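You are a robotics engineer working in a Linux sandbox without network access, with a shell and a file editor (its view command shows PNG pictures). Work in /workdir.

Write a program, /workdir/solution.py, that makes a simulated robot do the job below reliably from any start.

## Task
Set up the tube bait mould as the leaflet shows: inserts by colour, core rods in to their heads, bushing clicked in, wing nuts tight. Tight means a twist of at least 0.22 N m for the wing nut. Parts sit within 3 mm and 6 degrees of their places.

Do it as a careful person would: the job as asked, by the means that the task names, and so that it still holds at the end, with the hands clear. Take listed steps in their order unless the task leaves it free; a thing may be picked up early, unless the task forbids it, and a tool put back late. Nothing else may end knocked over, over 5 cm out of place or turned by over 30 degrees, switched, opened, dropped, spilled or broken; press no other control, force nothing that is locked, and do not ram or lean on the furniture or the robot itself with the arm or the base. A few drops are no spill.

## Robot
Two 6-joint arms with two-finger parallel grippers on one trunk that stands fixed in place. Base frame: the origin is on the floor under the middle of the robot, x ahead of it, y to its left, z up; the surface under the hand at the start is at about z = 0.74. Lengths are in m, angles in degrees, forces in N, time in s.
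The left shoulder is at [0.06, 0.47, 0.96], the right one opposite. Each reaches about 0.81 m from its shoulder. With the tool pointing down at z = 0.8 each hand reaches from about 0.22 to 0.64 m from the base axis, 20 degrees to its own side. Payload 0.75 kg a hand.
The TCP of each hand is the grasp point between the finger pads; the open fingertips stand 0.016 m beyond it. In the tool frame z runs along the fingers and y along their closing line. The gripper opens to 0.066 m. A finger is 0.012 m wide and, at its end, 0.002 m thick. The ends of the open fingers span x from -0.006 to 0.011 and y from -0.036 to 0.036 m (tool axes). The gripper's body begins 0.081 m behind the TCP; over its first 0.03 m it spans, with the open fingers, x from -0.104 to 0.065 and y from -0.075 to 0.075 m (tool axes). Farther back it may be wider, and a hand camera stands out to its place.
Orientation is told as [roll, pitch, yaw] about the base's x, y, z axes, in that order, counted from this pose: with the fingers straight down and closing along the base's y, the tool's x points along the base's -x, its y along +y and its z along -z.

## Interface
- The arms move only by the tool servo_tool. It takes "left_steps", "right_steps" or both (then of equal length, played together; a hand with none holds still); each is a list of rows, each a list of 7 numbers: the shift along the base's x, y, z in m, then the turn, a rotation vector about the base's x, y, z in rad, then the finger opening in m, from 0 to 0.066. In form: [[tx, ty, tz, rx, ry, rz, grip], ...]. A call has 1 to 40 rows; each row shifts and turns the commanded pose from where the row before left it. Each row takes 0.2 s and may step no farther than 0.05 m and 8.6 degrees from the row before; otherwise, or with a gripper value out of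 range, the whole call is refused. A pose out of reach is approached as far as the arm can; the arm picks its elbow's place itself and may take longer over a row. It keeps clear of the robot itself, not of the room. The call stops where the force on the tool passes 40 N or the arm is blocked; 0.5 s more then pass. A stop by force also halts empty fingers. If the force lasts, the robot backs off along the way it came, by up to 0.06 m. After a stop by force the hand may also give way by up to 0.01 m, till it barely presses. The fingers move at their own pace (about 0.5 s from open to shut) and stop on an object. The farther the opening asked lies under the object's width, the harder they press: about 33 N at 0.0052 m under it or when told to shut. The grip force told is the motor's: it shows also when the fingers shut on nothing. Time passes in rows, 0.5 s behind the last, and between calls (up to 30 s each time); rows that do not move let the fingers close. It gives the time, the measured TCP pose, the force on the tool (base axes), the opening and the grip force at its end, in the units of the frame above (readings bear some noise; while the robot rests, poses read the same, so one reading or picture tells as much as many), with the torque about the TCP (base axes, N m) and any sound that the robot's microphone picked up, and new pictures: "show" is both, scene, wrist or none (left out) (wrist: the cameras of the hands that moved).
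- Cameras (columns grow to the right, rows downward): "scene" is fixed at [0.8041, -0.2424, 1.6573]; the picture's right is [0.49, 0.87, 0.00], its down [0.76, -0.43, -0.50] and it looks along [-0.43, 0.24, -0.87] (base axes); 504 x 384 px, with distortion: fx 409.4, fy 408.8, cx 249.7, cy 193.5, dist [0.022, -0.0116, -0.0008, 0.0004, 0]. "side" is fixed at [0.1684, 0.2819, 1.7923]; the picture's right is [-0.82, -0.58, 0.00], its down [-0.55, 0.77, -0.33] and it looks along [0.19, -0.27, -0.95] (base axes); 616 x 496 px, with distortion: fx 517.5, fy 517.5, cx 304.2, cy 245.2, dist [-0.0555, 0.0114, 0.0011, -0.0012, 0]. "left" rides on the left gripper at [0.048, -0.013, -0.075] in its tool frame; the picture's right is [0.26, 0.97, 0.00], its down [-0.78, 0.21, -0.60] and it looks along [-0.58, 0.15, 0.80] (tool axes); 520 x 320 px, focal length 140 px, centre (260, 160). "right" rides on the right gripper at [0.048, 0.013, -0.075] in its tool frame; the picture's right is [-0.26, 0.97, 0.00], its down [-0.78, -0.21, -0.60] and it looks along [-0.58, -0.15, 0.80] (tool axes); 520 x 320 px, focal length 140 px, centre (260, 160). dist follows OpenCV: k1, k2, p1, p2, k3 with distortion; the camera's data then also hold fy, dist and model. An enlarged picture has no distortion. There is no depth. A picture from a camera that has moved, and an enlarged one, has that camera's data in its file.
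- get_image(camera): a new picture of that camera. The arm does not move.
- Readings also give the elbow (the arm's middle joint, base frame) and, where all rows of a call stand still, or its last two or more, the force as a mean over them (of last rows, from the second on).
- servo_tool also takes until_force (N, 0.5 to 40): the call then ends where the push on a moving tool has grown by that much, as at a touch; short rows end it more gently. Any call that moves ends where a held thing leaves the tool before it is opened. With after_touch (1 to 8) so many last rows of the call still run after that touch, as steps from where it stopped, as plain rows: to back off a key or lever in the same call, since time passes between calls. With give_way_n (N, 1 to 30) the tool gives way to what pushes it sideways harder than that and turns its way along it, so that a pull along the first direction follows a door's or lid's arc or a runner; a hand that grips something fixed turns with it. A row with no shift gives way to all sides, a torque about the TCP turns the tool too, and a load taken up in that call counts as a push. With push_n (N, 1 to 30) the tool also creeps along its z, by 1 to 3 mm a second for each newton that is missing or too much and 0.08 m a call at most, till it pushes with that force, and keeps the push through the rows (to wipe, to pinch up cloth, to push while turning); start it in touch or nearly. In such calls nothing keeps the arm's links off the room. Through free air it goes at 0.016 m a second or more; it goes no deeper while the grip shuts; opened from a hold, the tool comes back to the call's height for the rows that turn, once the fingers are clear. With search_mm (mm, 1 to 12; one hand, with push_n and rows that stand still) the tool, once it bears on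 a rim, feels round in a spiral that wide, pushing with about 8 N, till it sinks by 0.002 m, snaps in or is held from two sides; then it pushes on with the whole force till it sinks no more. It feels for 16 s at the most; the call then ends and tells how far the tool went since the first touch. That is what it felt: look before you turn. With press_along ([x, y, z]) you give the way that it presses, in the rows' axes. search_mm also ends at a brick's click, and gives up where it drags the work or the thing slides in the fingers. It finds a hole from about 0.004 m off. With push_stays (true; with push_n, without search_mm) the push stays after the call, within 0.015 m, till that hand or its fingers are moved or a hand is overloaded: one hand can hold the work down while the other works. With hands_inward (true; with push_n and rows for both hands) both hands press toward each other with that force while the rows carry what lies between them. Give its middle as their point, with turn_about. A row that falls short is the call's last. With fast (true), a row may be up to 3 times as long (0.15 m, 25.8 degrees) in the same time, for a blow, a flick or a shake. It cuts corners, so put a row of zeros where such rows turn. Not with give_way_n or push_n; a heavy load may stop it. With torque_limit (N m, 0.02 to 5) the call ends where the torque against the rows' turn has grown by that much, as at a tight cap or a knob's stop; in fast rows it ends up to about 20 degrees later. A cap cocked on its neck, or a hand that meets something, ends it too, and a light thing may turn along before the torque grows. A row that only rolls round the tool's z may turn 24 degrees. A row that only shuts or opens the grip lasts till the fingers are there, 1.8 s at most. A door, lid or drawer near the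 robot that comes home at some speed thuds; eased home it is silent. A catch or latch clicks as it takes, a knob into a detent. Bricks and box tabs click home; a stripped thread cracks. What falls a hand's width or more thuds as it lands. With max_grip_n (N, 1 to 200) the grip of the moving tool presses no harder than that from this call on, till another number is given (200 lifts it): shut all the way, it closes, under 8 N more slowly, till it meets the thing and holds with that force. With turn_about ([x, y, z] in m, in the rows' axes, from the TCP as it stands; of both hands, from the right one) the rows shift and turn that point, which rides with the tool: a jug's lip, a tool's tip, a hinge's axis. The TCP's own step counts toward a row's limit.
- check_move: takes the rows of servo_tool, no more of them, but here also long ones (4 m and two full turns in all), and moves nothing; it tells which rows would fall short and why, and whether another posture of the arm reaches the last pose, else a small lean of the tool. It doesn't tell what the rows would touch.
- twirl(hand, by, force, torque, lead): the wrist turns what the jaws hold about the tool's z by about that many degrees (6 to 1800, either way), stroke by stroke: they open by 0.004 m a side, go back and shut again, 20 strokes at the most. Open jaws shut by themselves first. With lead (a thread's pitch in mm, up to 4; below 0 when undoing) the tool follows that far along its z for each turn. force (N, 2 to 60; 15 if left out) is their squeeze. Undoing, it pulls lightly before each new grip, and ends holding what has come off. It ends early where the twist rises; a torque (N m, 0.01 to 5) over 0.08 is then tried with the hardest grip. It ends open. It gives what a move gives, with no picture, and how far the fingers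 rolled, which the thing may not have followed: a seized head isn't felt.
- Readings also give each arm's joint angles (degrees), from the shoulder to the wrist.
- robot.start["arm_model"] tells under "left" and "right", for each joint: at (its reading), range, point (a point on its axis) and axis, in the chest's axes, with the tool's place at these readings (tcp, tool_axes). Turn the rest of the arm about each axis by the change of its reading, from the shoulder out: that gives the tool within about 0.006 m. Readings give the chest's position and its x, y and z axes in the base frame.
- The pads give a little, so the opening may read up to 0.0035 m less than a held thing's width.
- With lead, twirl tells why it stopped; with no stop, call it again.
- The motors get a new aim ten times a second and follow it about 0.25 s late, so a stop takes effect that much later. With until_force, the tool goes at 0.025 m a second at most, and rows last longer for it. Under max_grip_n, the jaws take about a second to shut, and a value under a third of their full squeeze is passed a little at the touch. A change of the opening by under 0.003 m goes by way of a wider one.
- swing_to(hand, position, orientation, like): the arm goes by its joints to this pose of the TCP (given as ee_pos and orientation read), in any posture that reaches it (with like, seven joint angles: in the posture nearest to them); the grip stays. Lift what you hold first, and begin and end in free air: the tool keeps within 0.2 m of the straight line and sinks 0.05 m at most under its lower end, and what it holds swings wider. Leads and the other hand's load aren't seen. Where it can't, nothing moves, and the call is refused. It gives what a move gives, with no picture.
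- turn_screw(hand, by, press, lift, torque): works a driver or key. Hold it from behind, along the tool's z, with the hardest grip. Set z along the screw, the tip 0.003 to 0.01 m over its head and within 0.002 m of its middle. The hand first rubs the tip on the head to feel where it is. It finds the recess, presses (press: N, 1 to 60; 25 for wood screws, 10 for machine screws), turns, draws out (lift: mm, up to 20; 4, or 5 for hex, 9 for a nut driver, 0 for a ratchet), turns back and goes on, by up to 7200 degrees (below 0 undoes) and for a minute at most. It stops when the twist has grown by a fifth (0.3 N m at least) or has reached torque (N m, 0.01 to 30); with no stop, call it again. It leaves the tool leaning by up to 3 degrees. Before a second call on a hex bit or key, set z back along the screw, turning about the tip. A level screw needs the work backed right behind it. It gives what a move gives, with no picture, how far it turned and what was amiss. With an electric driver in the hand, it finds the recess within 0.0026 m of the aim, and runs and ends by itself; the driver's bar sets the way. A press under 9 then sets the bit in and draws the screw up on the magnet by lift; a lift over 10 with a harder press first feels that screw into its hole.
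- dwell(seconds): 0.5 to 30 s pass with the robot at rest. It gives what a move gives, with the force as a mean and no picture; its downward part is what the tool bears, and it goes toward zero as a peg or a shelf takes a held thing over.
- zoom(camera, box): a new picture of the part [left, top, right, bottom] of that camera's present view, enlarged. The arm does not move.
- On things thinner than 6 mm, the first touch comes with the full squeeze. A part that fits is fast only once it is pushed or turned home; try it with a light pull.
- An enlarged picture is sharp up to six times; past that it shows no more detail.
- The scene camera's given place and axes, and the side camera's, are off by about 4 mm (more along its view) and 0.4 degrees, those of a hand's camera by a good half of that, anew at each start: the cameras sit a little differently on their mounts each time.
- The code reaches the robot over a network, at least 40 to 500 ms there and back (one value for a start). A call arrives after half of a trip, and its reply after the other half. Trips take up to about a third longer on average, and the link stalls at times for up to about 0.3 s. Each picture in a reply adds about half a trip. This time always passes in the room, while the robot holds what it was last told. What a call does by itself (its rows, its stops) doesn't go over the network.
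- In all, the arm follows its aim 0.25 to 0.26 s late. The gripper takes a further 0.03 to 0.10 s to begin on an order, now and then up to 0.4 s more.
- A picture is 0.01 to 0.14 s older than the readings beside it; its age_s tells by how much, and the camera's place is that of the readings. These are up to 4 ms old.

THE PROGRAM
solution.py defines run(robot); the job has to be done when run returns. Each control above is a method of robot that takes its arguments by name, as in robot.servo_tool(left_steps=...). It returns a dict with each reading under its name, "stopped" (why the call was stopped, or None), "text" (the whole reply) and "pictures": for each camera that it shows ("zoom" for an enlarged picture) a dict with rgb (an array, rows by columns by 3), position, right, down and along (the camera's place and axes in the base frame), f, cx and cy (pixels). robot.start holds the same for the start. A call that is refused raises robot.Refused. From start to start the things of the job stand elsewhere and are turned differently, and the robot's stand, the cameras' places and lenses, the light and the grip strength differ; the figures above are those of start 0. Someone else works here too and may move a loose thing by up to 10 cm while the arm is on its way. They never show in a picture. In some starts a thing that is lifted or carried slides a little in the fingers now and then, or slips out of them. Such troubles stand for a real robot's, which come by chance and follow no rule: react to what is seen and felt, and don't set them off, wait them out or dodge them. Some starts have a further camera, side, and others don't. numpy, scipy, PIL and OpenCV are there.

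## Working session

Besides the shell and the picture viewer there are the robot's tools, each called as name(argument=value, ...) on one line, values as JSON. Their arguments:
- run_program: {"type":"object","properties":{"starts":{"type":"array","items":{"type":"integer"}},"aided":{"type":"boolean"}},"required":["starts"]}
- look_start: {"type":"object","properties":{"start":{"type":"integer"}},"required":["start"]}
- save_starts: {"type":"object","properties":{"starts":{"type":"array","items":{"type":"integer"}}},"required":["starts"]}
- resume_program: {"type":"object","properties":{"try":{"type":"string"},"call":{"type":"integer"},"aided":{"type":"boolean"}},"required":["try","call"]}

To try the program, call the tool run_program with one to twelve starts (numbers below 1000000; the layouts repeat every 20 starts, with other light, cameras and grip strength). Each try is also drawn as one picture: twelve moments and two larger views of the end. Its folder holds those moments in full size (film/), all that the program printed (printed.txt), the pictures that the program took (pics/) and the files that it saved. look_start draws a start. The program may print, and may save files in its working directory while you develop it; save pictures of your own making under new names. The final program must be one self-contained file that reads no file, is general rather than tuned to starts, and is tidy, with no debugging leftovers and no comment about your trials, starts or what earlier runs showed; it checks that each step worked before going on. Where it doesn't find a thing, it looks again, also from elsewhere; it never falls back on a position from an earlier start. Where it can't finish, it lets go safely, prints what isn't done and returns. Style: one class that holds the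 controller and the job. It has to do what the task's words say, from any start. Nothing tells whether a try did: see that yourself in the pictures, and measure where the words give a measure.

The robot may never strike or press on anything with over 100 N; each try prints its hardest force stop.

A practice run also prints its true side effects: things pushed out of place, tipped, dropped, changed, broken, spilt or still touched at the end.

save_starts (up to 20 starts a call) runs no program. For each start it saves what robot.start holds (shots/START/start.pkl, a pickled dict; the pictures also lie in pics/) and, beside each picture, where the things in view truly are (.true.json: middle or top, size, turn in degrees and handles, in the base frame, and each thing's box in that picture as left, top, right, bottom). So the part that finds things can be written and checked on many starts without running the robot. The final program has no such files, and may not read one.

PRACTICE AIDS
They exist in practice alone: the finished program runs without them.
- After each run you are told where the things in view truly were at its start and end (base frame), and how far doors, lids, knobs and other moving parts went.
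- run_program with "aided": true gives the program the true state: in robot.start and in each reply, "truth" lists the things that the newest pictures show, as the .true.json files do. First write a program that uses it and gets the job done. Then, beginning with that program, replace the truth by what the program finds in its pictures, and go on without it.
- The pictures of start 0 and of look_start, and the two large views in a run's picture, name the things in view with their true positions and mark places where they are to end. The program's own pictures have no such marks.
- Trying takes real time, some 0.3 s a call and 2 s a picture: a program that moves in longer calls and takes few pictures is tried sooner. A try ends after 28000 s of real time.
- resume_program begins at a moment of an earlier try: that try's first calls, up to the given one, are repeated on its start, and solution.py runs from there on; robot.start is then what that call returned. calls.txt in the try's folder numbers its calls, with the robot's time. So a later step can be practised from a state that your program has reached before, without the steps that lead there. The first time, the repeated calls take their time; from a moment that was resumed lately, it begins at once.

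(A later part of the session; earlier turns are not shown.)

```bash
cd /workdir; cat src/50_seeing.py src/55_finding.py
```

```text
    # ------------------------------------------------------------ looking

    def finger_covers(self, tool, width):
        return [(model, tool @ frame(side * width / 2 * Y), 0.7 * MM) for side, model in zip((-1, 1), self.fingers)]

    def outlook(self, arm, poses, points, width):
        """For each tool pose, which of the points the hand's camera would see past the fingers and the load."""
        arm.view.pose, arm.view.covers = arm.camera, self.finger_covers(frame(), width)
        arm.view.covers += [(arm.load.kind.shape, arm.load.held, 2 * MM)] if arm.load else []
        local = (points - poses[:, None, :3, 3]) @ poses[:, :3, :3]
        return in_view(arm.view, local.reshape(-1, 3)).reshape(len(poses), len(points))

    def blindness(self, arm, poses, width):
        """What it costs at each tool pose that the camera sees too little of the mould."""
        marks = carry(self.mould.pose, self.landmark.kind.shape.edges[::11, :3])
        for thing in self.things:
            if thing.local is not None and not thing.kind.large:
                marks = marks[~inside(thing.kind.shape, carry(inverse(thing.pose), marks), 3 * MM)]
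        return 12 * (1 - self.outlook(arm, poses, marks, width).mean(1) / 0.3).clip(0) ** 2

    def covers(self, arm, tool, width, subject):
        """All that may hide the subject from the camera at a tool pose."""
        covers = self.finger_covers(tool, width)
        for thing in self.things:
            if thing is not subject and thing is arm.load:
                covers.append((thing.kind.shape, tool @ thing.held, 2 * MM))
            elif thing is not subject:
                covers.append((thing.kind.shape, thing.pose, (-0.5 if thing.kind.large else 0.3) * MM))
        return covers

    def landmark_in_sight(self, arm, tool, width):
        """How much of the mould would show from a tool pose; 1 is plenty."""
        arm.view.pose, arm.view.covers = tool @ arm.camera, self.covers(arm, tool, width, self.landmark)
        return min(1.0, len(visible_edges(arm.view, self.landmark.kind.shape, self.mould.pose)) / 120)

    def aim_shot(self, arm, shot, subject=None):
        """Gives a shot the camera's true pose and its covers."""
        tool = self.tool(arm)
        shot.pose, shot.covers = tool @ self.mount(arm), self.covers(arm, tool, arm.width, subject)
        if arm.load:
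            arm.load.pose = tool @ arm.load.held
        return shot

    def look(self, arm, points, margin, subject=None):
        """An enlarged picture of these points from the hand's camera."""
        view = self.aim_shot(arm, arm.view)
        size, rim = view.size, margin * view.f / norm(np.mean(points, 0) - view.pose[:3, 3])
        uv = np.clip(pixels(view, points), 0, size)
        half = size / 2 * np.clip(((np.ptp(uv, axis=0) + 2 * rim) / size).max(), 1 / 6, 1)
        middle = np.clip((uv.min(0) + uv.max(0)) / 2, half, size - half)
        box = [int(round(v)) for v in (*(middle - half), *(middle + half))]
        shot = make_shot(self.listen(self.robot.zoom(camera=arm.name, box=box))["pictures"]["zoom"], arm.cast)
        arm.q = solve(arm, shot.pose @ inverse(arm.camera))
        return self.aim_shot(arm, shot, subject)

    def look_at(self, arm, thing, margin):
        return self.look(arm, carry(thing.pose, thing.kind.shape.corners), margin, thing)

    def viewpoints(self, arm, point, distances):
        """Tool poses from which the camera sees a point past the fingers, its lines of sight, and their costs."""
        yaw, lean, distance = lattice(np.arange(0, 360, 15) * DEG, np.arange(-35, 46, 10) * DEG, distances).T
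        axes = tool_axes(yaw, lean)
        sights = axes @ unit(Z - 0.15 * X)
        poses = frame(point - distance[:, None] * sights - axes @ arm.camera[:3, 3], axes)
        costs = strain(arm, self.joints(arm, poses)) + 25 * (distance - min(distances))
        relief = self.relief(0.02, lowest=self.mat_level + 0.025)
        costs[self.gaps(poses, arm.width, [relief], self.rough_hand)[0] < 0.005] = np.inf
        return poses, sights, costs

    def visit(self, arm, thing, slant, unlike):
        """Brings the camera to see a thing at about that slant from upright, and not along the given sights.

        Gives the line of sight, or None if there is no place to look from.
        """
        distances = 0.11 + thing.kind.shape.radius + np.array([0, 0.02, 0.05, 0.1])
        poses, sights, costs = self.viewpoints(arm, middle_of(thing), distances)
        costs += ((np.arccos(-sights[:, 2]) - slant) / (15 * DEG)) ** 2
        costs += 0.4 * np.linalg.norm(self.joints(arm, poses) - arm.q, axis=1) + 0.5 * self.random.random(len(costs))
        for sight in unlike:
            costs += np.clip(40 - np.arccos(np.clip(sights @ sight, -1, 1)) / DEG, 0, None) ** 2 / 50
        for k in np.argsort(costs)[:40]:
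            arm.view.pose, arm.view.covers = poses[k] @ arm.camera, self.covers(arm, poses[k], arm.width, thing)[2:]
            costs[k] -= 4 * in_view(arm.view, carry(thing.pose, thing.kind.points)).mean()
        if np.isinf(costs.min()):
            return None
        self.travel(arm, poses[costs.argmin()])
        return sights[costs.argmin()]

    def nearest_arm(self, point):
        return min(self.arms, key=lambda arm: norm(point - arm.shoulder) + 0.1 * arm.parked + bool(arm.load))

    # ------------------------------------------------------------ calibrating on the mould

    def see_mould(self, arm, centre):
        """Fits the mould in a picture and corrects the arm's errors by it (a Kalman step).

        What the errors do not explain is kept as a fix for this posture. Gives the shot, or None if it failed.
        """
        former, arm.fix = arm.fix, frame()
        mould, subject, model = self.mould, self.landmark, self.landmark.kind.shape
        shot = self.look(arm, carry(mould.pose, model.corners), 0.004 + 2 * np.sqrt(self.doubt[30, 30]), subject)
        _, places, axes = forward(arm, arm.q + self.errors[arm.slot][:6])
        tool = self.tool(arm)[:3, :3].T
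        effects = np.zeros((34, 6))
        effects[arm.slot] = -np.block([[np.cross(axes, centre - places), axes], [tool, 0 * tool],
                                       [np.cross(tool, centre - shot.pose[:3, 3]), tool], [np.eye(3), 0 * tool]])
        effects[30:] = np.vstack([np.eye(6)[:3], np.r_[np.cross(Z, centre - mould.pose[:3, 3]), Z]])
        for slid in (0.15, 4):
            prior = self.doubt + spread(*[0] * 30, slid * MM, slid * MM, 0, slid * 0.4 * DEG)
            covariance = effects.T @ prior @ effects
            covariance += 0.01 * np.diag(np.diag(covariance)) + doubt(0.5, 0.5, 0.2, 0.2)
            found, stiffness = match(shot, model, mould.pose, covariance, centre), np.linalg.inv(covariance)
            if found.score > 0.45 and found.count > 40 and found.twist @ stiffness @ found.twist < 40:
                break
        else:
            arm.fix = former
            return None
        seen = inverse(shot.pose) @ found.pose
        gain = prior @ effects @ stiffness
        change = gain @ found.twist
        self.errors += change
        self.doubt = prior - gain @ (covariance - np.linalg.inv(stiffness + found.information)) @ gain.T
        self.place_mould(twisted(mould.pose, np.r_[change[30:33], 0, 0, change[33]]))
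        arm.fix = mould.pose @ inverse(self.aim_shot(arm, shot).pose @ seen)
        shot.surprise = norm(found.twist[:3]) + 0.05 * norm(found.twist[3:])
        return self.aim_shot(arm, shot, subject)

    def place_mould(self, pose):
        self.mat_level = pose[2, 3] - MOULD_HEIGHT * MM
        for thing in self.things:
            if thing.local is not None:
                thing.pose = pose @ thing.local

    def find_mould(self):
        """Seeks the mould, or its lid once that is on, and takes its place as a first estimate."""
        best = None
        for sighting in self.scan([self.landmark.kind], np.array([0.45, 0, 0])):
            if best is None or sighting.score > best.score:
                best = sighting
            if best.score > 0.75:
                break
        if best is None or best.score < 0.55:
            raise RuntimeError("the mould was not found")
        self.things = self.things or [self.mould]
        place = np.r_[best.pose[:2, 3], self.mat_level + MOULD_HEIGHT * MM]
        self.place_mould(frame(place, about(2, heading(best.pose[:3, 0]))))
        self.doubt[30:] = self.doubt[:, 30:] = 0
        self.doubt[30:, 30:] = spread(15 * MM, 15 * MM, 2 * MM, 4 * DEG)

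    def calibrate(self, arm):
        """Looks at the mould from unlike postures until a picture holds no surprise."""
        self.forget(arm)
        postures, agreed = [], 0
        for count in range(10):
            centre = self.mould.pose[:3, 3]
            poses, _, costs = self.viewpoints(arm, centre, (0.16, 0.19) if postures else (0.24, 0.28))
            angles = self.joints(arm, poses)
            costs[poses[:, 0, 3] > centre[0] + 0.03] = np.inf
            if postures:
                costs -= 2 * np.min([np.linalg.norm(angles - q, axis=1) for q in postures], 0)
            else:
                costs += 2 * np.abs(poses[:, 0, 1]) + 0.3 * np.abs(angles[:, 5]) + self.random.random(len(costs)) / 2
            self.travel(arm, poses[cheapest(costs, "no place to see the mould from")])
            postures.append(arm.q)
            shot = self.see_mould(arm, centre)
            if shot:
                self.note_colours(arm, shot)
                agreed += 1
                if agreed >= 5 and shot.surprise < 2.5 * MM:
                    return True
            elif count + 1 - agreed > agreed:
                break
        return False

    def note_colours(self, arm, shot):
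        """Reads the camera's colour cast off the mat, and the dots that tell which insert goes where."""
        round_about = carry(self.mould.pose, np.vstack([ring((0, y, -MOULD_HEIGHT), 80, 8) for y in (-50, 50)])[:, :3])
        shot.covers.append((self.mould.kind.shape, self.mould.pose, -0.3 * MM))
        if not arm.cast.any():
            arm.cast = np.median(tints(shot, round_about[in_view(shot, round_about)]), 0) - MAT_TINT
            shot.tint -= arm.cast
        for step in self.steps:
            if step.kind.name == "insert" and self.mat is None:
                y = step.seat[1, 3] / MM
                dots = np.vstack([ring((POCKET_X, y, -POCKET_DEPTH), 4), ring((-50, y, -17), 1.5, 1, Y, Z)])
                dots = carry(self.mould.pose, dots[:, :3])
                dots = dots[in_view(shot, dots)]
                step.tints += list(tints(shot, dots)) if len(dots) else []

    # ------------------------------------------------------------ finding things

    def scan(self, kinds, near, reach=1.0, least=0.45):
        """Looks over the table cell by cell, beginning near a point, and yields what may be of these kinds."""
        shift = self.random.uniform(-0.01, 0.01)
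        cells = lattice(np.arange(0.27, 0.7, CELL) + shift, np.arange(-0.48, 0.55, CELL) + shift, [self.mat_level])
        cells = cells[np.linalg.norm((cells - near)[:, :2], axis=1) < reach]
        small = [kind for kind in kinds if not kind.large]
        while len(cells):
            first = np.linalg.norm(cells - near, axis=1).argmin()
            arm, seen = self.overlook(cells, first, CELL * (1.4 if small else 2.6))
            found = []
            for kind in [kind for kind in kinds if kind.large]:
                wide = self.look(arm, cells[seen], 0.12)
                rough = [thing for cell in cells[seen] for thing in self.sightings(wide, kind, cell, least - 0.15)]
                for thing in best_apart(rough, 0.05)[:2]:
                    found += self.sightings(self.look_at(arm, thing, 0.02), kind, middle_of(thing), 0.2, 0.03)
            for cell in cells[seen] if small else ():
                tile = self.look(arm, cell + CELL * CORNERS, 0.03)
                found += [thing for kind in small for thing in self.sightings(tile, kind, cell, least)]
                if self.mat is None:
                    self.note_ground(tile, cell)
            cells = cells[~seen]
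            yield from best_apart(found, 0.012)

    def overlook(self, cells, first, side):
        """Brings a camera to see a square round one cell, and round as many others as it can. Gives arm and cells."""
        distances = np.linalg.norm(cells - cells[first], axis=1)
        point, near = cells[distances < 2.5 * CELL].mean(0), distances < 5 * CELL
        arm = self.nearest_arm(point)
        poses, _, costs = self.viewpoints(arm, point, self.random.uniform(0.26, 0.28) + np.array([0, 0.06]))
        poses, costs = poses[np.isfinite(costs)], costs[np.isfinite(costs)]
        seen = unit((poses @ arm.camera)[:, None, :3, 3] - cells)[..., 2] * near > np.cos(36 * DEG)
        for corner in side * CORNERS:
            seen[:, near] &= self.outlook(arm, poses, cells[near] + corner, arm.width)
        costs += 0.5 * np.linalg.norm(self.joints(arm, poses) - arm.q, axis=1) - seen @ (1 + 6 * (distances == 0))
        best = cheapest(costs, "no place to look from")
        self.travel(arm, poses[best])
        return arm, seen[best] | (distances == 0)

    def sightings(self, shot, kind, point, least, side=1.2 * CELL):
        """The things most like that kind in a square of the table, or on the mould if that stands there."""
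        shot.covers = shot.covers[:2]
        steps = np.arange(-side / 2, side / 2 + kind.slack, kind.slack)
        levels, found = [self.mat_level], []
        if self.mat is not None and self.near_mould(point):
            levels.append(self.mould.pose[2, 3] + LID_HEIGHT * MM * (self.landmark is not self.mould))
        count, apart = (1, 0) if kind.large else (6, 0.02)
        for rank, level in lattice(range(len(kind.rests)), levels):
            for pose in guesses([shot], kind.shape, shifted(kind.rests[int(rank)], np.r_[point[:2], level]),
                                lattice(steps, steps, [0]), kind.slack, count, apart, least):
                fitted = fit([shot], kind.shape, pose, doubt(6, 6, 3 if kind.large else 1, 6),
                             coarse=1.5 * kind.slack * scale_of(shot, pose), fine=1.0)
                if fitted.score > least:
                    tint = tint_of(shot, kind.shape, fitted.pose)
                    score = fitted.score - 0.03 * (rank > 0) - off_colour(kind, tint)
                    score -= 0 if kind.large else 0.2 * (1 - openness(shot, kind.shape, fitted.pose))
                    found.append(Record(kind=kind, pose=fitted.pose, score=score, tint=tint, local=None, sure=False))
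        return found

    def note_ground(self, shot, cell):
        """Marks where a cell of the table shows bare mat."""
        near = np.abs(GROUND - cell[:2]).max(2) < CELL / 2 + 2 * MM
        points = np.c_[GROUND[near], np.full(near.sum(), self.mat_level)]
        alike = np.linalg.norm(tints(shot, points) - MAT_TINT, axis=1) < 0.1
        self.bare[near] = np.where(in_view(shot, points), alike, self.bare[near])

    def near_mould(self, point, margin=0.04):
        return (np.abs(carry(inverse(self.mould.pose), point)[:2]) - margin < (0.05, 0.1)).all()

    def examine(self, thing):
        """Fixes a thing's pose from two close views, in whatever way it lies. Tells whether it is there."""
        kind, model, shots, sights = thing.kind, thing.kind.shape, [], []
        arm = self.nearest_arm(middle_of(thing))
        for slant in (25 * DEG, 40 * DEG):
            sights.append(self.visit(arm, thing, slant, sights))
            if sights[-1] is None:
                return False
            if self.near_mould(middle_of(thing)):
                self.see_mould(arm, middle_of(thing))
            shots.append(self.look_at(arm, thing, 0.022))
        best = agree(shots, model, thing.pose, doubt(3, 4, 4, 6))
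        best.score *= not self.is_taken(thing, best.pose)
        for poses, slack, reach, enough in ((thing.pose[None], 1.0, 16, 0.8), (np.vstack(kind.rests), 1.2, 20, 0.72),
                                            (kind.tumbles, 1.6, 8, 0.66)):
            if best.score < enough:
                axes, steps = poses[:, :3, :3], np.arange(-reach, reach + 1) * slack * kind.slack
                for pose in guesses(shots, model, frame(middle_of(thing) - axes @ model.middle, axes),
                                    lattice(steps, steps, steps[np.abs(steps) < 0.02]), slack * kind.slack, 8):
                    found = agree(shots, model, pose, doubt(3, 3, 8, 8))
                    if found.score > best.score + 0.02 and not self.is_taken(thing, found.pose):
                        best = found
        tint = np.mean([tint_of(shot, model, best.pose) for shot in shots], 0)
        expected = self.knows(thing) and norm(carry(best.pose, model.middle) - middle_of(thing)) < 4 * MM
        thing.score, thing.sure = best.score, best.score > (0.5 if expected else 0.6 + off_colour(kind, tint))
        if thing.sure:
            thing.pose, thing.tint = best.pose, tint
        return thing.sure

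    def knows(self, thing):
        return any(thing is other for other in self.things)

    def is_taken(self, thing, pose):
        """Whether the room that a thing would need at that pose is filled by the table, the leaflet or a thing."""
        points = carry(pose, thing.kind.core)
        taken = points[:, 2] < self.mat_level - (MAT_HEIGHT + 3) * MM
        taken |= points[:, 0] > self.mat[:, 0].max() + 0.045
        for other in self.things:
            if other is not thing:
                taken |= inside(other.kind.shape, carry(inverse(other.pose), points), 3 * MM * (not other.kind.large))
        for step in self.steps:
            if step.kind is thing.kind and not step.done:
                taken &= ~inside(step.kind.shape, carry(inverse(self.mould.pose @ step.seat), points), 2 * MM)
        return taken.mean() > 0.3

    def suits(self, thing, step):
        """Whether a thing is of the step's kind and, if the mould shows a colour for it, of that colour."""
        if thing.kind is not step.kind or not step.tints:
            return thing.kind is step.kind
        dots = [other for other in self.steps if other.tints]
        nearest = min(dots, key=lambda other: angle(np.median(other.tints, 0), thing.tint))
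        return nearest is step and norm(thing.tint) > (0.8 if thing.sure else 0.4) * norm(np.median(step.tints, 0))

    def find(self, step, near=None):
        """Gives the step its part: one sighted before, one near the place where it was lost, or any on the table."""
        kinds, middle = [step.kind], self.mould.pose[:3, 3]
        for thing in self.sighted:
            if thing.score > 0.74 and self.may_serve(thing, step):
                if self.adopt(thing, step):
                    return
                near = middle_of(thing) if near is None else near
        for source in (() if near is None else self.scan(kinds, near, 0.17), self.sighted,
                       self.scan(kinds, middle, least=0.4), self.scan(kinds, middle, least=0.3)):
            doubtful = []
            for thing in source:
                if thing.score > 0.5 and self.may_serve(thing, step):
                    doubtful.append(thing)
                    if thing.score > 0.74 and self.adopt(doubtful.pop(), step):
                        return
            if any(self.adopt(thing, step) for thing in best_apart(doubtful, 0.025)[:9]):
                return
        raise LookupError(f"no {step.kind.name} was found")

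    def may_serve(self, thing, step):
        return self.suits(thing, step) and not self.knows(thing) and not self.is_taken(thing, thing.pose)

    def adopt(self, thing, step):
        if self.examine(thing) and self.suits(thing, step):
            step.thing = thing
            self.things.append(thing)
            return True
        thing.score *= thing.sure
        return False

    def take_stock(self):
        """Maps the mat and finds every part, the larger first, so that no piece of one is taken for a small one."""
        kinds = sorted({step.kind.name: step.kind for step in self.steps}.values(), key=lambda kind: -kind.shape.radius)
        if self.mat is None:
            self.sighted = best_apart(list(self.scan(kinds, np.array([0.45, -0.5, 0]))), 0.012)
            _, labels, sizes, _ = cv2.connectedComponentsWithStats(self.bare, connectivity=4)
            self.bare = (labels == 1 + sizes[1:, cv2.CC_STAT_AREA].argmax()).astype(np.uint8)
            self.mat = cv2.boxPoints(cv2.minAreaRect(GROUND[self.bare > 0].astype(np.float32))).astype(float)
        for kind in kinds:
            steps = [step for step in self.steps if step.kind is kind]
            for step in steps:
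                if not step.thing:
                    self.find(step)
            if not steps[0].tints:
                things = sorted((step.thing for step in steps), key=lambda thing: thing.pose[1, 3])
                for step, thing in zip(sorted(steps, key=lambda step: (self.mould.pose @ step.seat)[1, 3]), things):
                    step.thing = thing
        self.sighted = []
```

```bash
cd /workdir; cat src/60_planning.py; cat dev/t49.py
```

```text
    # ------------------------------------------------------------ room for the hands

    def relief(self, margin, without=None, lowest=0.0, clutter=False):
        """A map of heights, a cell for each mm, with everything on the table grown sideways by the margin.

        With clutter, whatever is not bare mat counts as an obstacle too, except round the thing that is left out.
        """
        heights = np.full((900, 1800), max(lowest, self.mat_level - MAT_HEIGHT * MM), np.float32)
        bodies = [lattice((-0.1, 0.19), (-1, 1), [0.835])]
        if self.mat is not None:
            bodies.append(np.c_[self.mat, np.full(4, self.mat_level)])
            bodies += [lattice((self.mat[:, 0].max() + 0.04 + rise / 3, 1), (-1, 1), [self.mat_level + rise + 0.04])
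                       for rise in np.arange(0, 0.25, 0.04)]
        if clutter:
            sides = ConvexHull(self.mat).equations
            points = GROUND[(self.bare == 0) & (GROUND @ sides[:, :2].T + sides[:, 2] < -0.008).all(2)]
            points = points[np.linalg.norm(points - middle_of(without)[:2], axis=1) > without.kind.shape.radius + 0.02]
            bodies += list(np.c_[points, np.full(len(points), self.mat_level + 0.022)][:, None])
        bodies += [carry(thing.pose, body) for thing in self.things if thing is not without
                   for body in thing.kind.shape.bodies]
        for body in sorted(bodies, key=lambda body: body[:, 2].max()):
            top = float(body[:, 2].max())
            if top > lowest:
                outline = cv2.convexHull(np.round((body[:, 1::-1] + (0.9, 0)) / MM * 8).astype(np.int32))
                cv2.fillConvexPoly(heights, outline, top, shift=3)
                cv2.polylines(heights, [outline], True, top, max(1, round(2 * margin / MM)), shift=3)
        return heights

    def reliefs(self, thing):
        return [self.relief(margin * MM, thing, clutter=margin > 2) for margin in (1, 4, 9)]

    def hand_and_load(self, arm):
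        if not arm.load:
            return self.hand
        points = carry(arm.load.held, arm.load.kind.points)
        return np.vstack([self.hand, np.c_[points, np.zeros(len(points))]])

    def gaps(self, poses, openings, reliefs, points):
        """For each map and each tool pose, the height of the hand's lowest point above the map."""
        half = np.broadcast_to(openings, len(poses))[:, None, None] / 2
        matrices = np.concatenate([poses[:, :3, :3], half * poses[:, :3, 1:2], poses[:, :3, 3:]], 2).astype(np.float32)
        columns = np.c_[points, np.ones(len(points))].T.astype(np.float32)
        gaps = np.zeros((len(reliefs), len(poses)))
        for k in range(0, len(poses), 400):
            x, y, z = (matrices[k:k + 400] @ columns).swapaxes(0, 1)
            cells = (x / MM + 0.5).clip(0, 899).astype(int) * 1800 + (y / MM + 900.5).clip(0, 1799).astype(int)
            gaps[:, k:k + 400] = [(z - relief.take(cells)).min(1) for relief in reliefs]
        return gaps

    # ------------------------------------------------------------ choosing grips

    def efforts(self, poses, openings, reliefs, hand, at_mould=False):
        """For each arm, what tool poses cost in lean, a poor view, awkward joints and lack of room."""
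        layout, openings = poses.shape[:-2], np.broadcast_to(openings, poses.shape[:-2]).ravel()
        poses = poses.reshape(-1, 4, 4)
        lean, tilt = np.arccos(-poses[:, 2, 2].clip(-1, 1)), np.arcsin(np.abs(poses[:, 2, 1]).clip(0, 1))
        slant = np.arccos((poses[:, 2, :3] @ (0.5, 0, -0.866)).clip(-1, 1))
        costs = (lean / (35 * DEG)) ** 2 + (tilt / (12 * DEG)) ** 2 + (slant / DEG - 55).clip(0) ** 2 / 300
        costs = np.array([costs, costs])
        costs[:, (lean > 62 * DEG) | (tilt > 55 * DEG * np.cos(lean) ** 4 + 10 * DEG)] = np.inf
        for arm, row in zip(self.arms, costs):
            for rise in (0, 0.05):
                able = np.isfinite(row)
                row[able] += strain(arm, self.joints(arm, shifted(poses[able], rise * Z)))
        able = np.isfinite(costs).any(0)
        close, near, wide = self.gaps(poses[able], openings[able], reliefs, hand) / MM
        crowding = 0.3 * (3 - close).clip(0) ** 2 + 1.5 * (near < 0) + 0.7 * (wide < 0)
        costs[:, able] += np.where(close < -1.5 - min(self.mishaps, 3), np.inf, crowding)
        for arm, row in zip(self.arms, costs) if at_mould else ():
            able = np.isfinite(row)
            row[able] += self.blindness(arm, shifted(poses[able], 0.025 * Z), 0.012)
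        return (costs + min(self.mishaps, 3) * self.random.random(costs.shape)).reshape(2, *layout)

    def free_room(self):
        """How far each point of the ground is from anything but bare mat."""
        heights = self.relief(0.006, next((arm.load for arm in self.arms if arm.load), None))
        rows, columns = np.moveaxis(np.round((GROUND + (0, 0.9)) / MM).astype(int), -1, 0)
        free = self.bare & (heights[rows, columns] < self.mat_level + MM)
        return cv2.distanceTransform(free, cv2.DIST_L2, 5) * norm(GROUND[0, 1] - GROUND[0, 0])

    def layings(self, kind):
        """Poses in which a part can be laid on bare mat within reach of both arms, and what each costs."""
        spare = self.free_room() - kind.shape.radius
        reach = np.max([np.linalg.norm(GROUND - arm.shoulder[:2], axis=2) for arm in self.arms], 0)
        costs = 10 * (reach - 0.56).clip(0) + 40 * (0.025 - spare).clip(0) + 0.5 * reach
        costs[spare <= 0.004] = np.inf
        poses, prices = [], []
        for _ in range(7):
            spot = np.unravel_index(costs.argmin(), costs.shape)
            for rank, rests in enumerate(kind.layings if np.isfinite(costs[spot]) else ()):
                poses += list(shifted(rests, np.r_[GROUND[spot], self.mat_level]))
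                prices += [3 + 2 * (rank > 0) + 40 * max(0, 0.025 - spare[spot])] * len(rests)
            costs[np.linalg.norm(GROUND - GROUND[spot], axis=2) < 0.05] = np.inf
        return np.reshape(poses, (-1, 4, 4)), np.array(prices)

    def plan(self, step):
        """Finds the cheapest way to the seat, which may lay the part down to take it anew, and gives its next move.

        A move is an arm, the part's pose (None for the seat), the symmetry to use, and for a pick the grip.
        """
        thing, kind = step.thing, step.kind
        holder = next((k for k, arm in enumerate(self.arms) if arm.load), None)
        holds, widths, costs = kind.grips.poses, kind.grips.widths, kind.grips.costs
        if holder is not None:
            holds, widths, costs = np.r_[holds, [inverse(thing.held)]], np.r_[widths, thing.width], np.r_[costs, np.inf]
        reliefs = self.reliefs(thing)

        def table(pose, turns, play, hand, at_mould=False):
            return self.efforts((pose @ turns)[:, None] @ holds, widths + play, reliefs, hand, at_mould)

        seating = np.max([table(self.mould.pose @ step.seat @ stop, kind.fits, 4 * MM, self.hand,
                                stop is kind.course[0] and not kind.large) for stop in kind.course], 0)
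        places, prices = self.layings(kind)
        laying = np.zeros((2, len(places), len(holds)))
        for k, place in enumerate(places):
            laying[:, k] = table(place, kind.symmetries, FINGER_PLAY, self.rough_hand).min(1)
        onward = seating.min(1)
        for _ in range(3):
            detours = laying + (prices + (laying + (costs + onward)[:, None]).min((0, 2)))[:, None]
            onward = np.minimum(onward, detours.min(1, initial=np.inf))
        if holder is None:
            picking = table(levelled(kind, thing.pose), kind.symmetries, FINGER_PLAY, self.hand)
            side, turned, grip = cheapest(picking + (costs + onward)[:, None], f"no way to take the {kind.name}")
            return Record(arm=self.arms[side], hold=kind.symmetries[turned] @ holds[grip], width=widths[grip])
        direct = seating[holder, :, -1] + 100 * (thing.tries >= 2 and len(places) > 0)
        if direct.min() <= detours[holder, :, -1].min(initial=np.inf):
            turned = cheapest(direct, "the seat is out of reach")
            return Record(arm=self.arms[holder], place=None, turned=kind.fits[turned])
        place = places[detours[holder, :, -1].argmin()]
        turned = table(place, kind.symmetries, FINGER_PLAY, self.rough_hand)[holder, :, -1].argmin()
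        return Record(arm=self.arms[holder], place=place @ kind.symmetries[turned])

from t32 import *
for d,hand,ns in (('036_start14','right',(417,528,486)),('036_start14','left',(310,563,243,258,273,331,370,381,549)),('036_start10','left',(338,378,320,232,247,266,287,303,361))):
    o=track(d,hand)
    for n in ns:
        m=o[n]; A=m.arm; T0=forward(A,m.q0)[0]
        print(d,n,len(m.aims),'move',mm(m.T[:3,3]-T0[:3,3]),'dq',((m.q-m.q0)/DEG).round(2)[:5],'lag',((m.aims[-1]-m.q)/DEG).round(2)[:5],'r',round(norm(m.T[:2,3]-A.shoulder[:2]),2),'F',m.r[hand+'_force'])
```

```bash
cd /workdir; cat > dev/t50.py <<'E'
import re,glob,numpy as np,ast
rows=[]
for f in sorted(glob.glob('/workdir/runs/03[0-6]_*/log.txt')):
    kind=None
    L=open(f).read().splitlines()
    for i,l in enumerate(L):
        m=re.search(r'PICK (\w+)',l)
        if m: kind=m.group(1)
        if ' sink ' in l and kind=='nut':
            t=re.findall(r'\(([^)]*)\)',l)
            if not t: continue
            v=[float(x) for x in t[-1].split(',')]
            nxt=[x for x in L[i+1:i+4] if 'stopped: None' not in x]
            print(f.split('/')[-2],len(t),v[1:],round(np.hypot(v[1],v[2]),2),'|',nxt[0][:110] if nxt else '')
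E
python dev/t50.py
```

```text
030_start3 1 [-0.9, -0.2, -0.5] 0.92 | [458] examine nut True 0.70>0.41>0.73 n3 [484.5  16.4 812.2] moved [-0.4  0.2 -0.8] z [ 0.   -0.01  1.  ] tint
030_start3 1 [0.5, 0.2, 0.0] 0.54 | [604] examine nut True 0.72>0.77>0.77 n2 [484.4 186.2 812.7] moved [-0.4  0.3 -0.3] z [0. 0. 1.] tint [0.36 0.
031_start106 1 [0.1, -0.3, -1.1] 0.32 | 
031_start106 1 [0.9, 0.8, -0.4] 1.2 | [1268] PRINT Trying again: the left arm stopped: out of reach.
031_start108 1 [1.2, -0.1, 0.6] 1.2 | [977] PRINT Trying again: the left arm stopped: out of reach.
031_start108 1 [-0.3, -0.2, 0.1] 0.36 | [1126] examine nut True 0.74>0.77>0.77 n2 [432.1  86.  812.1] moved [ 0.1 -0.1 -0.4] z [0.   0.01 1.  ] tint [
031_start110 1 [-1.4, 0.1, -0.6] 1.4 | [878] PRINT Trying again: the left arm stopped: out of reach.
031_start110 1 [0.1, -0.3, -0.3] 0.32 | [1016] examine nut True 0.72>0.76>0.76 n2 [432.4  88.3 812.4] moved [ 0.7 -0.6 -0.3] z [0.   0.01 1.  ] tint [
031_start113 1 [0.4, 1.0, -0.2] 1.08 | [1045] PRINT Trying again: the left arm stopped: out of reach.
031_start113 1 [-0.8, 0.0, -0.4] 0.8 | [1205] examine nut True 0.72>0.77>0.77 n2 [431.6  85.8 812.5] moved [ 0.7  0.4 -0.3] z [-0.    0.01  1.  ] tin
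031_start117 3 [-0.3, -0.0, 0.3] 0.3 | [909] PRINT Trying again: the left arm stopped: out of reach.
031_start117 2 [1.1, 0.2, 0.1] 1.12 | [1059] examine nut True 0.78>0.77>0.77 n2 [432.5  91.  813. ] moved [ 0.8  0.4 -0.2] z [ 0. -0.  1.] tint [0.3
033_start121 1 [0.3, -0.0, -0.9] 0.3 | [797] examine nut True 0.74>0.74>0.74 n2 [440.5 -84.  812.5] moved [-0.2 -0.3 -0.5] z [-0. -0.  1.] tint [0.44
033_start121 1 [0.5, 0.2, 0.1] 0.54 | [937] examine nut True 0.76>0.71>0.78 n3 [440.8  86.6 812.4] moved [ 0.5 -0.2 -0.4] z [ 0. -0.  1.] tint [0.41
033_start124 1 [0.3, -0.6, -0.5] 0.67 | [1065] examine nut True 0.74>0.74>0.74 n2 [490.8 -28.6 812. ] moved [-0.3 -0.1 -0.4] z [-0.01  0.01  1.  ] tin
033_start124 1 [0.4, -0.5, -0.2] 0.64 | [1227] examine nut True 0.75>0.78>0.78 n2 [490.9 140.8 812. ] moved [ 0.1 -0.4 -0.4] z [0.01 0.   1.  ] tint [
033_start126 1 [-0.9, 0.1, -0.7] 0.91 | [1010] examine nut True 0.72>0.75>0.75 n2 [526.8 -93.9 812.6] moved [-0.4  0.5 -0.1] z [-0.01  0.    1.  ] tin
033_start126 1 [0.9, 0.6, -0.3] 1.08 | [1147] examine nut True 0.77>0.73>0.73 n2 [528.3  75.5 812.3] moved [ 0.6  0.5 -0.4] z [-0.01  0.    1.  ] tin
033_start129 1 [0.2, 0.0, -0.9] 0.2 | [982] examine nut True 0.76>0.42>0.76 n3 [537.9 -35.9 812.5] moved [-0.8  0.4 -0.5] z [-0.  0.  1.] tint [0.43
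033_start129 1 [-0.3, 0.9, -0.4] 0.95 | [1266] examine nut True 0.75>0.74>0.74 n2 [538.8 132.4 812.7] moved [-0.2  0.5 -0.3] z [0.01 0.   1.  ] tint [
033_start131 1 [1.1, 1.4, 0.8] 1.78 | [953] examine nut True 0.73>0.77>0.77 n2 [530.7 -86.  812.5] moved [ 0.4  0.8 -0.5] z [-0.01 -0.01  1.  ] tint
033_start131 1 [0.1, 1.0, -0.2] 1.0 | [1089] examine nut True 0.75>0.74>0.74 n2 [531.3  83.5 812.5] moved [ 0.8  0.5 -0.4] z [-0.01 -0.01  1.  ] tin
033_start135 2 [0.2, 0.3, -0.5] 0.36 | [837] examine nut True 0.74>0.75>0.75 n2 [434.1 -87.5 812.5] moved [ 0.2  0.3 -0.5] z [-0. -0.  1.] tint [0.43
033_start135 1 [1.1, -0.4, 0.2] 1.17 | [982] examine nut True 0.73>0.76>0.76 n2 [436.2  82.4 812.4] moved [-0.3  0.  -0.5] z [0. 0. 1.] tint [0.4  0.
033_start136 3 [-1.6, -0.7, 1.0] 1.75 | [793] examine nut True 0.73>0.74>0.74 n2 [437.1 -88.7 812.2] moved [ 0.7  0.4 -0.6] z [ 0.   -0.01  1.  ] tint
033_start136 1 [0.7, 0.3, 0.2] 0.76 | [921] examine nut True 0.76>0.78>0.78 n2 [436.5  80.8 812.5] moved [-0.4  0.5 -0.3] z [ 0. -0.  1.] tint [0.4 
034_start142 1 [-0.8, 0.1, 0.4] 0.81 | [1013] examine nut True 0.74>0.74>0.74 n2 [533.  -80.8 812.1] moved [-0.3 -0.5 -0.4] z [-0.01 -0.    1.  ] tin
034_start142 1 [0.9, -0.3, -0.2] 0.95 | [1150] examine nut True 0.73>0.77>0.77 n2 [531.8  88.7 812.2] moved [ 0.6 -0.4 -0.3] z [-0.   -0.01  1.  ] tin
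034_start145 1 [-0.3, 0.4, -1.1] 0.5 | [966] examine nut True 0.73>0.74>0.74 n2 [491.4 -32.4 812.2] moved [-0.5  0.4 -0.6] z [-0.01  0.01  1.  ] tint
034_start145 1 [-0.2, 0.5, 0.0] 0.54 | [1142] examine nut True 0.72>0.78>0.78 n2 [492.2 137.5 812.4] moved [-0.3  0.5 -0.4] z [0. 0. 1.] tint [0.41 0
034_start147 1 [0.7, -0.5, -0.9] 0.86 | [865] examine nut True 0.75>0.69>0.69 n3 [435.4 -32.4 812.7] moved [-0.1 -0.4 -0.6] z [0. 0. 1.] tint [0.41 0.
034_start147 1 [-0.9, -0.0, 0.4] 0.9 | [1010] examine nut True 0.74>0.76>0.76 n2 [448.8 137.4 812.8] moved [ 0.5 -0.5 -0.4] z [ 0. -0.  1.] tint [0.4
034_start149 1 [-0.1, -0.5, -0.8] 0.51 | [1018] examine nut True 0.73>0.42>0.77 n3 [537.7 -35.8 812.6] moved [-1.   0.6 -0.1] z [-0.02  0.    1.  ] tin
034_start149 1 [0.1, 0.5, 0.6] 0.51 | [1172] examine nut True 0.76>0.76>0.76 n2 [538.5 129.9 812.1] moved [-0.4  0.3 -0.6] z [-0.  0.  1.] tint [0.3
034_start154 1 [-0.8, 1.0, -0.1] 1.28 | [1000] examine nut True 0.73>0.76>0.76 n2 [537.2 -82.  812.3] moved [-0.   0.4 -0.4] z [-0. -0.  1.] tint [0.4
034_start154 1 [1.9, -1.2, 0.9] 2.25 | [1133] examine nut False 0.75>0.21>0.37 n18 [536.7  87.4 812.7] moved [0. 0. 0.] z [0. 0. 1.] tint [0.41 0.49]
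034_start158 1 [-0.0, -0.2, -0.6] 0.2 | [845] examine nut True 0.76>0.73>0.73 n2 [435.6 -36.  812.7] moved [ 0.2  0.2 -0.6] z [ 0. -0.  1.] tint [0.42
034_start158 1 [-0.1, 0.0, 0.3] 0.1 | [978] examine nut True 0.74>0.77>0.77 n2 [436.9 133.9 812.9] moved [ 0.7  0.1 -0.4] z [-0.    0.01  1.  ] tint
034_start159 1 [1.3, -0.7, -0.9] 1.48 | [832] examine nut True 0.73>0.74>0.74 n2 [435.1 -83.6 812.5] moved [ 0.   0.5 -0.5] z [-0.01 -0.    1.  ] tint
034_start159 1 [-0.2, 0.4, 0.1] 0.45 | [965] examine nut True 0.76>0.77>0.77 n2 [433.9  86.3 812.2] moved [-0.3  0.4 -0.7] z [0.   0.01 1.  ] tint [0
036_start10 1 [0.6, -1.0, 0.4] 1.17 | [379]    pull 6.0 False w 40.3
036_start14 1 [0.4, 1.2, 0.1] 1.26 | [529]    pull 6.0 False w 40.5
036_start14 1 [0.6, -0.1, -0.2] 0.61 | [564]    pull 6.0 False w 40.5
```

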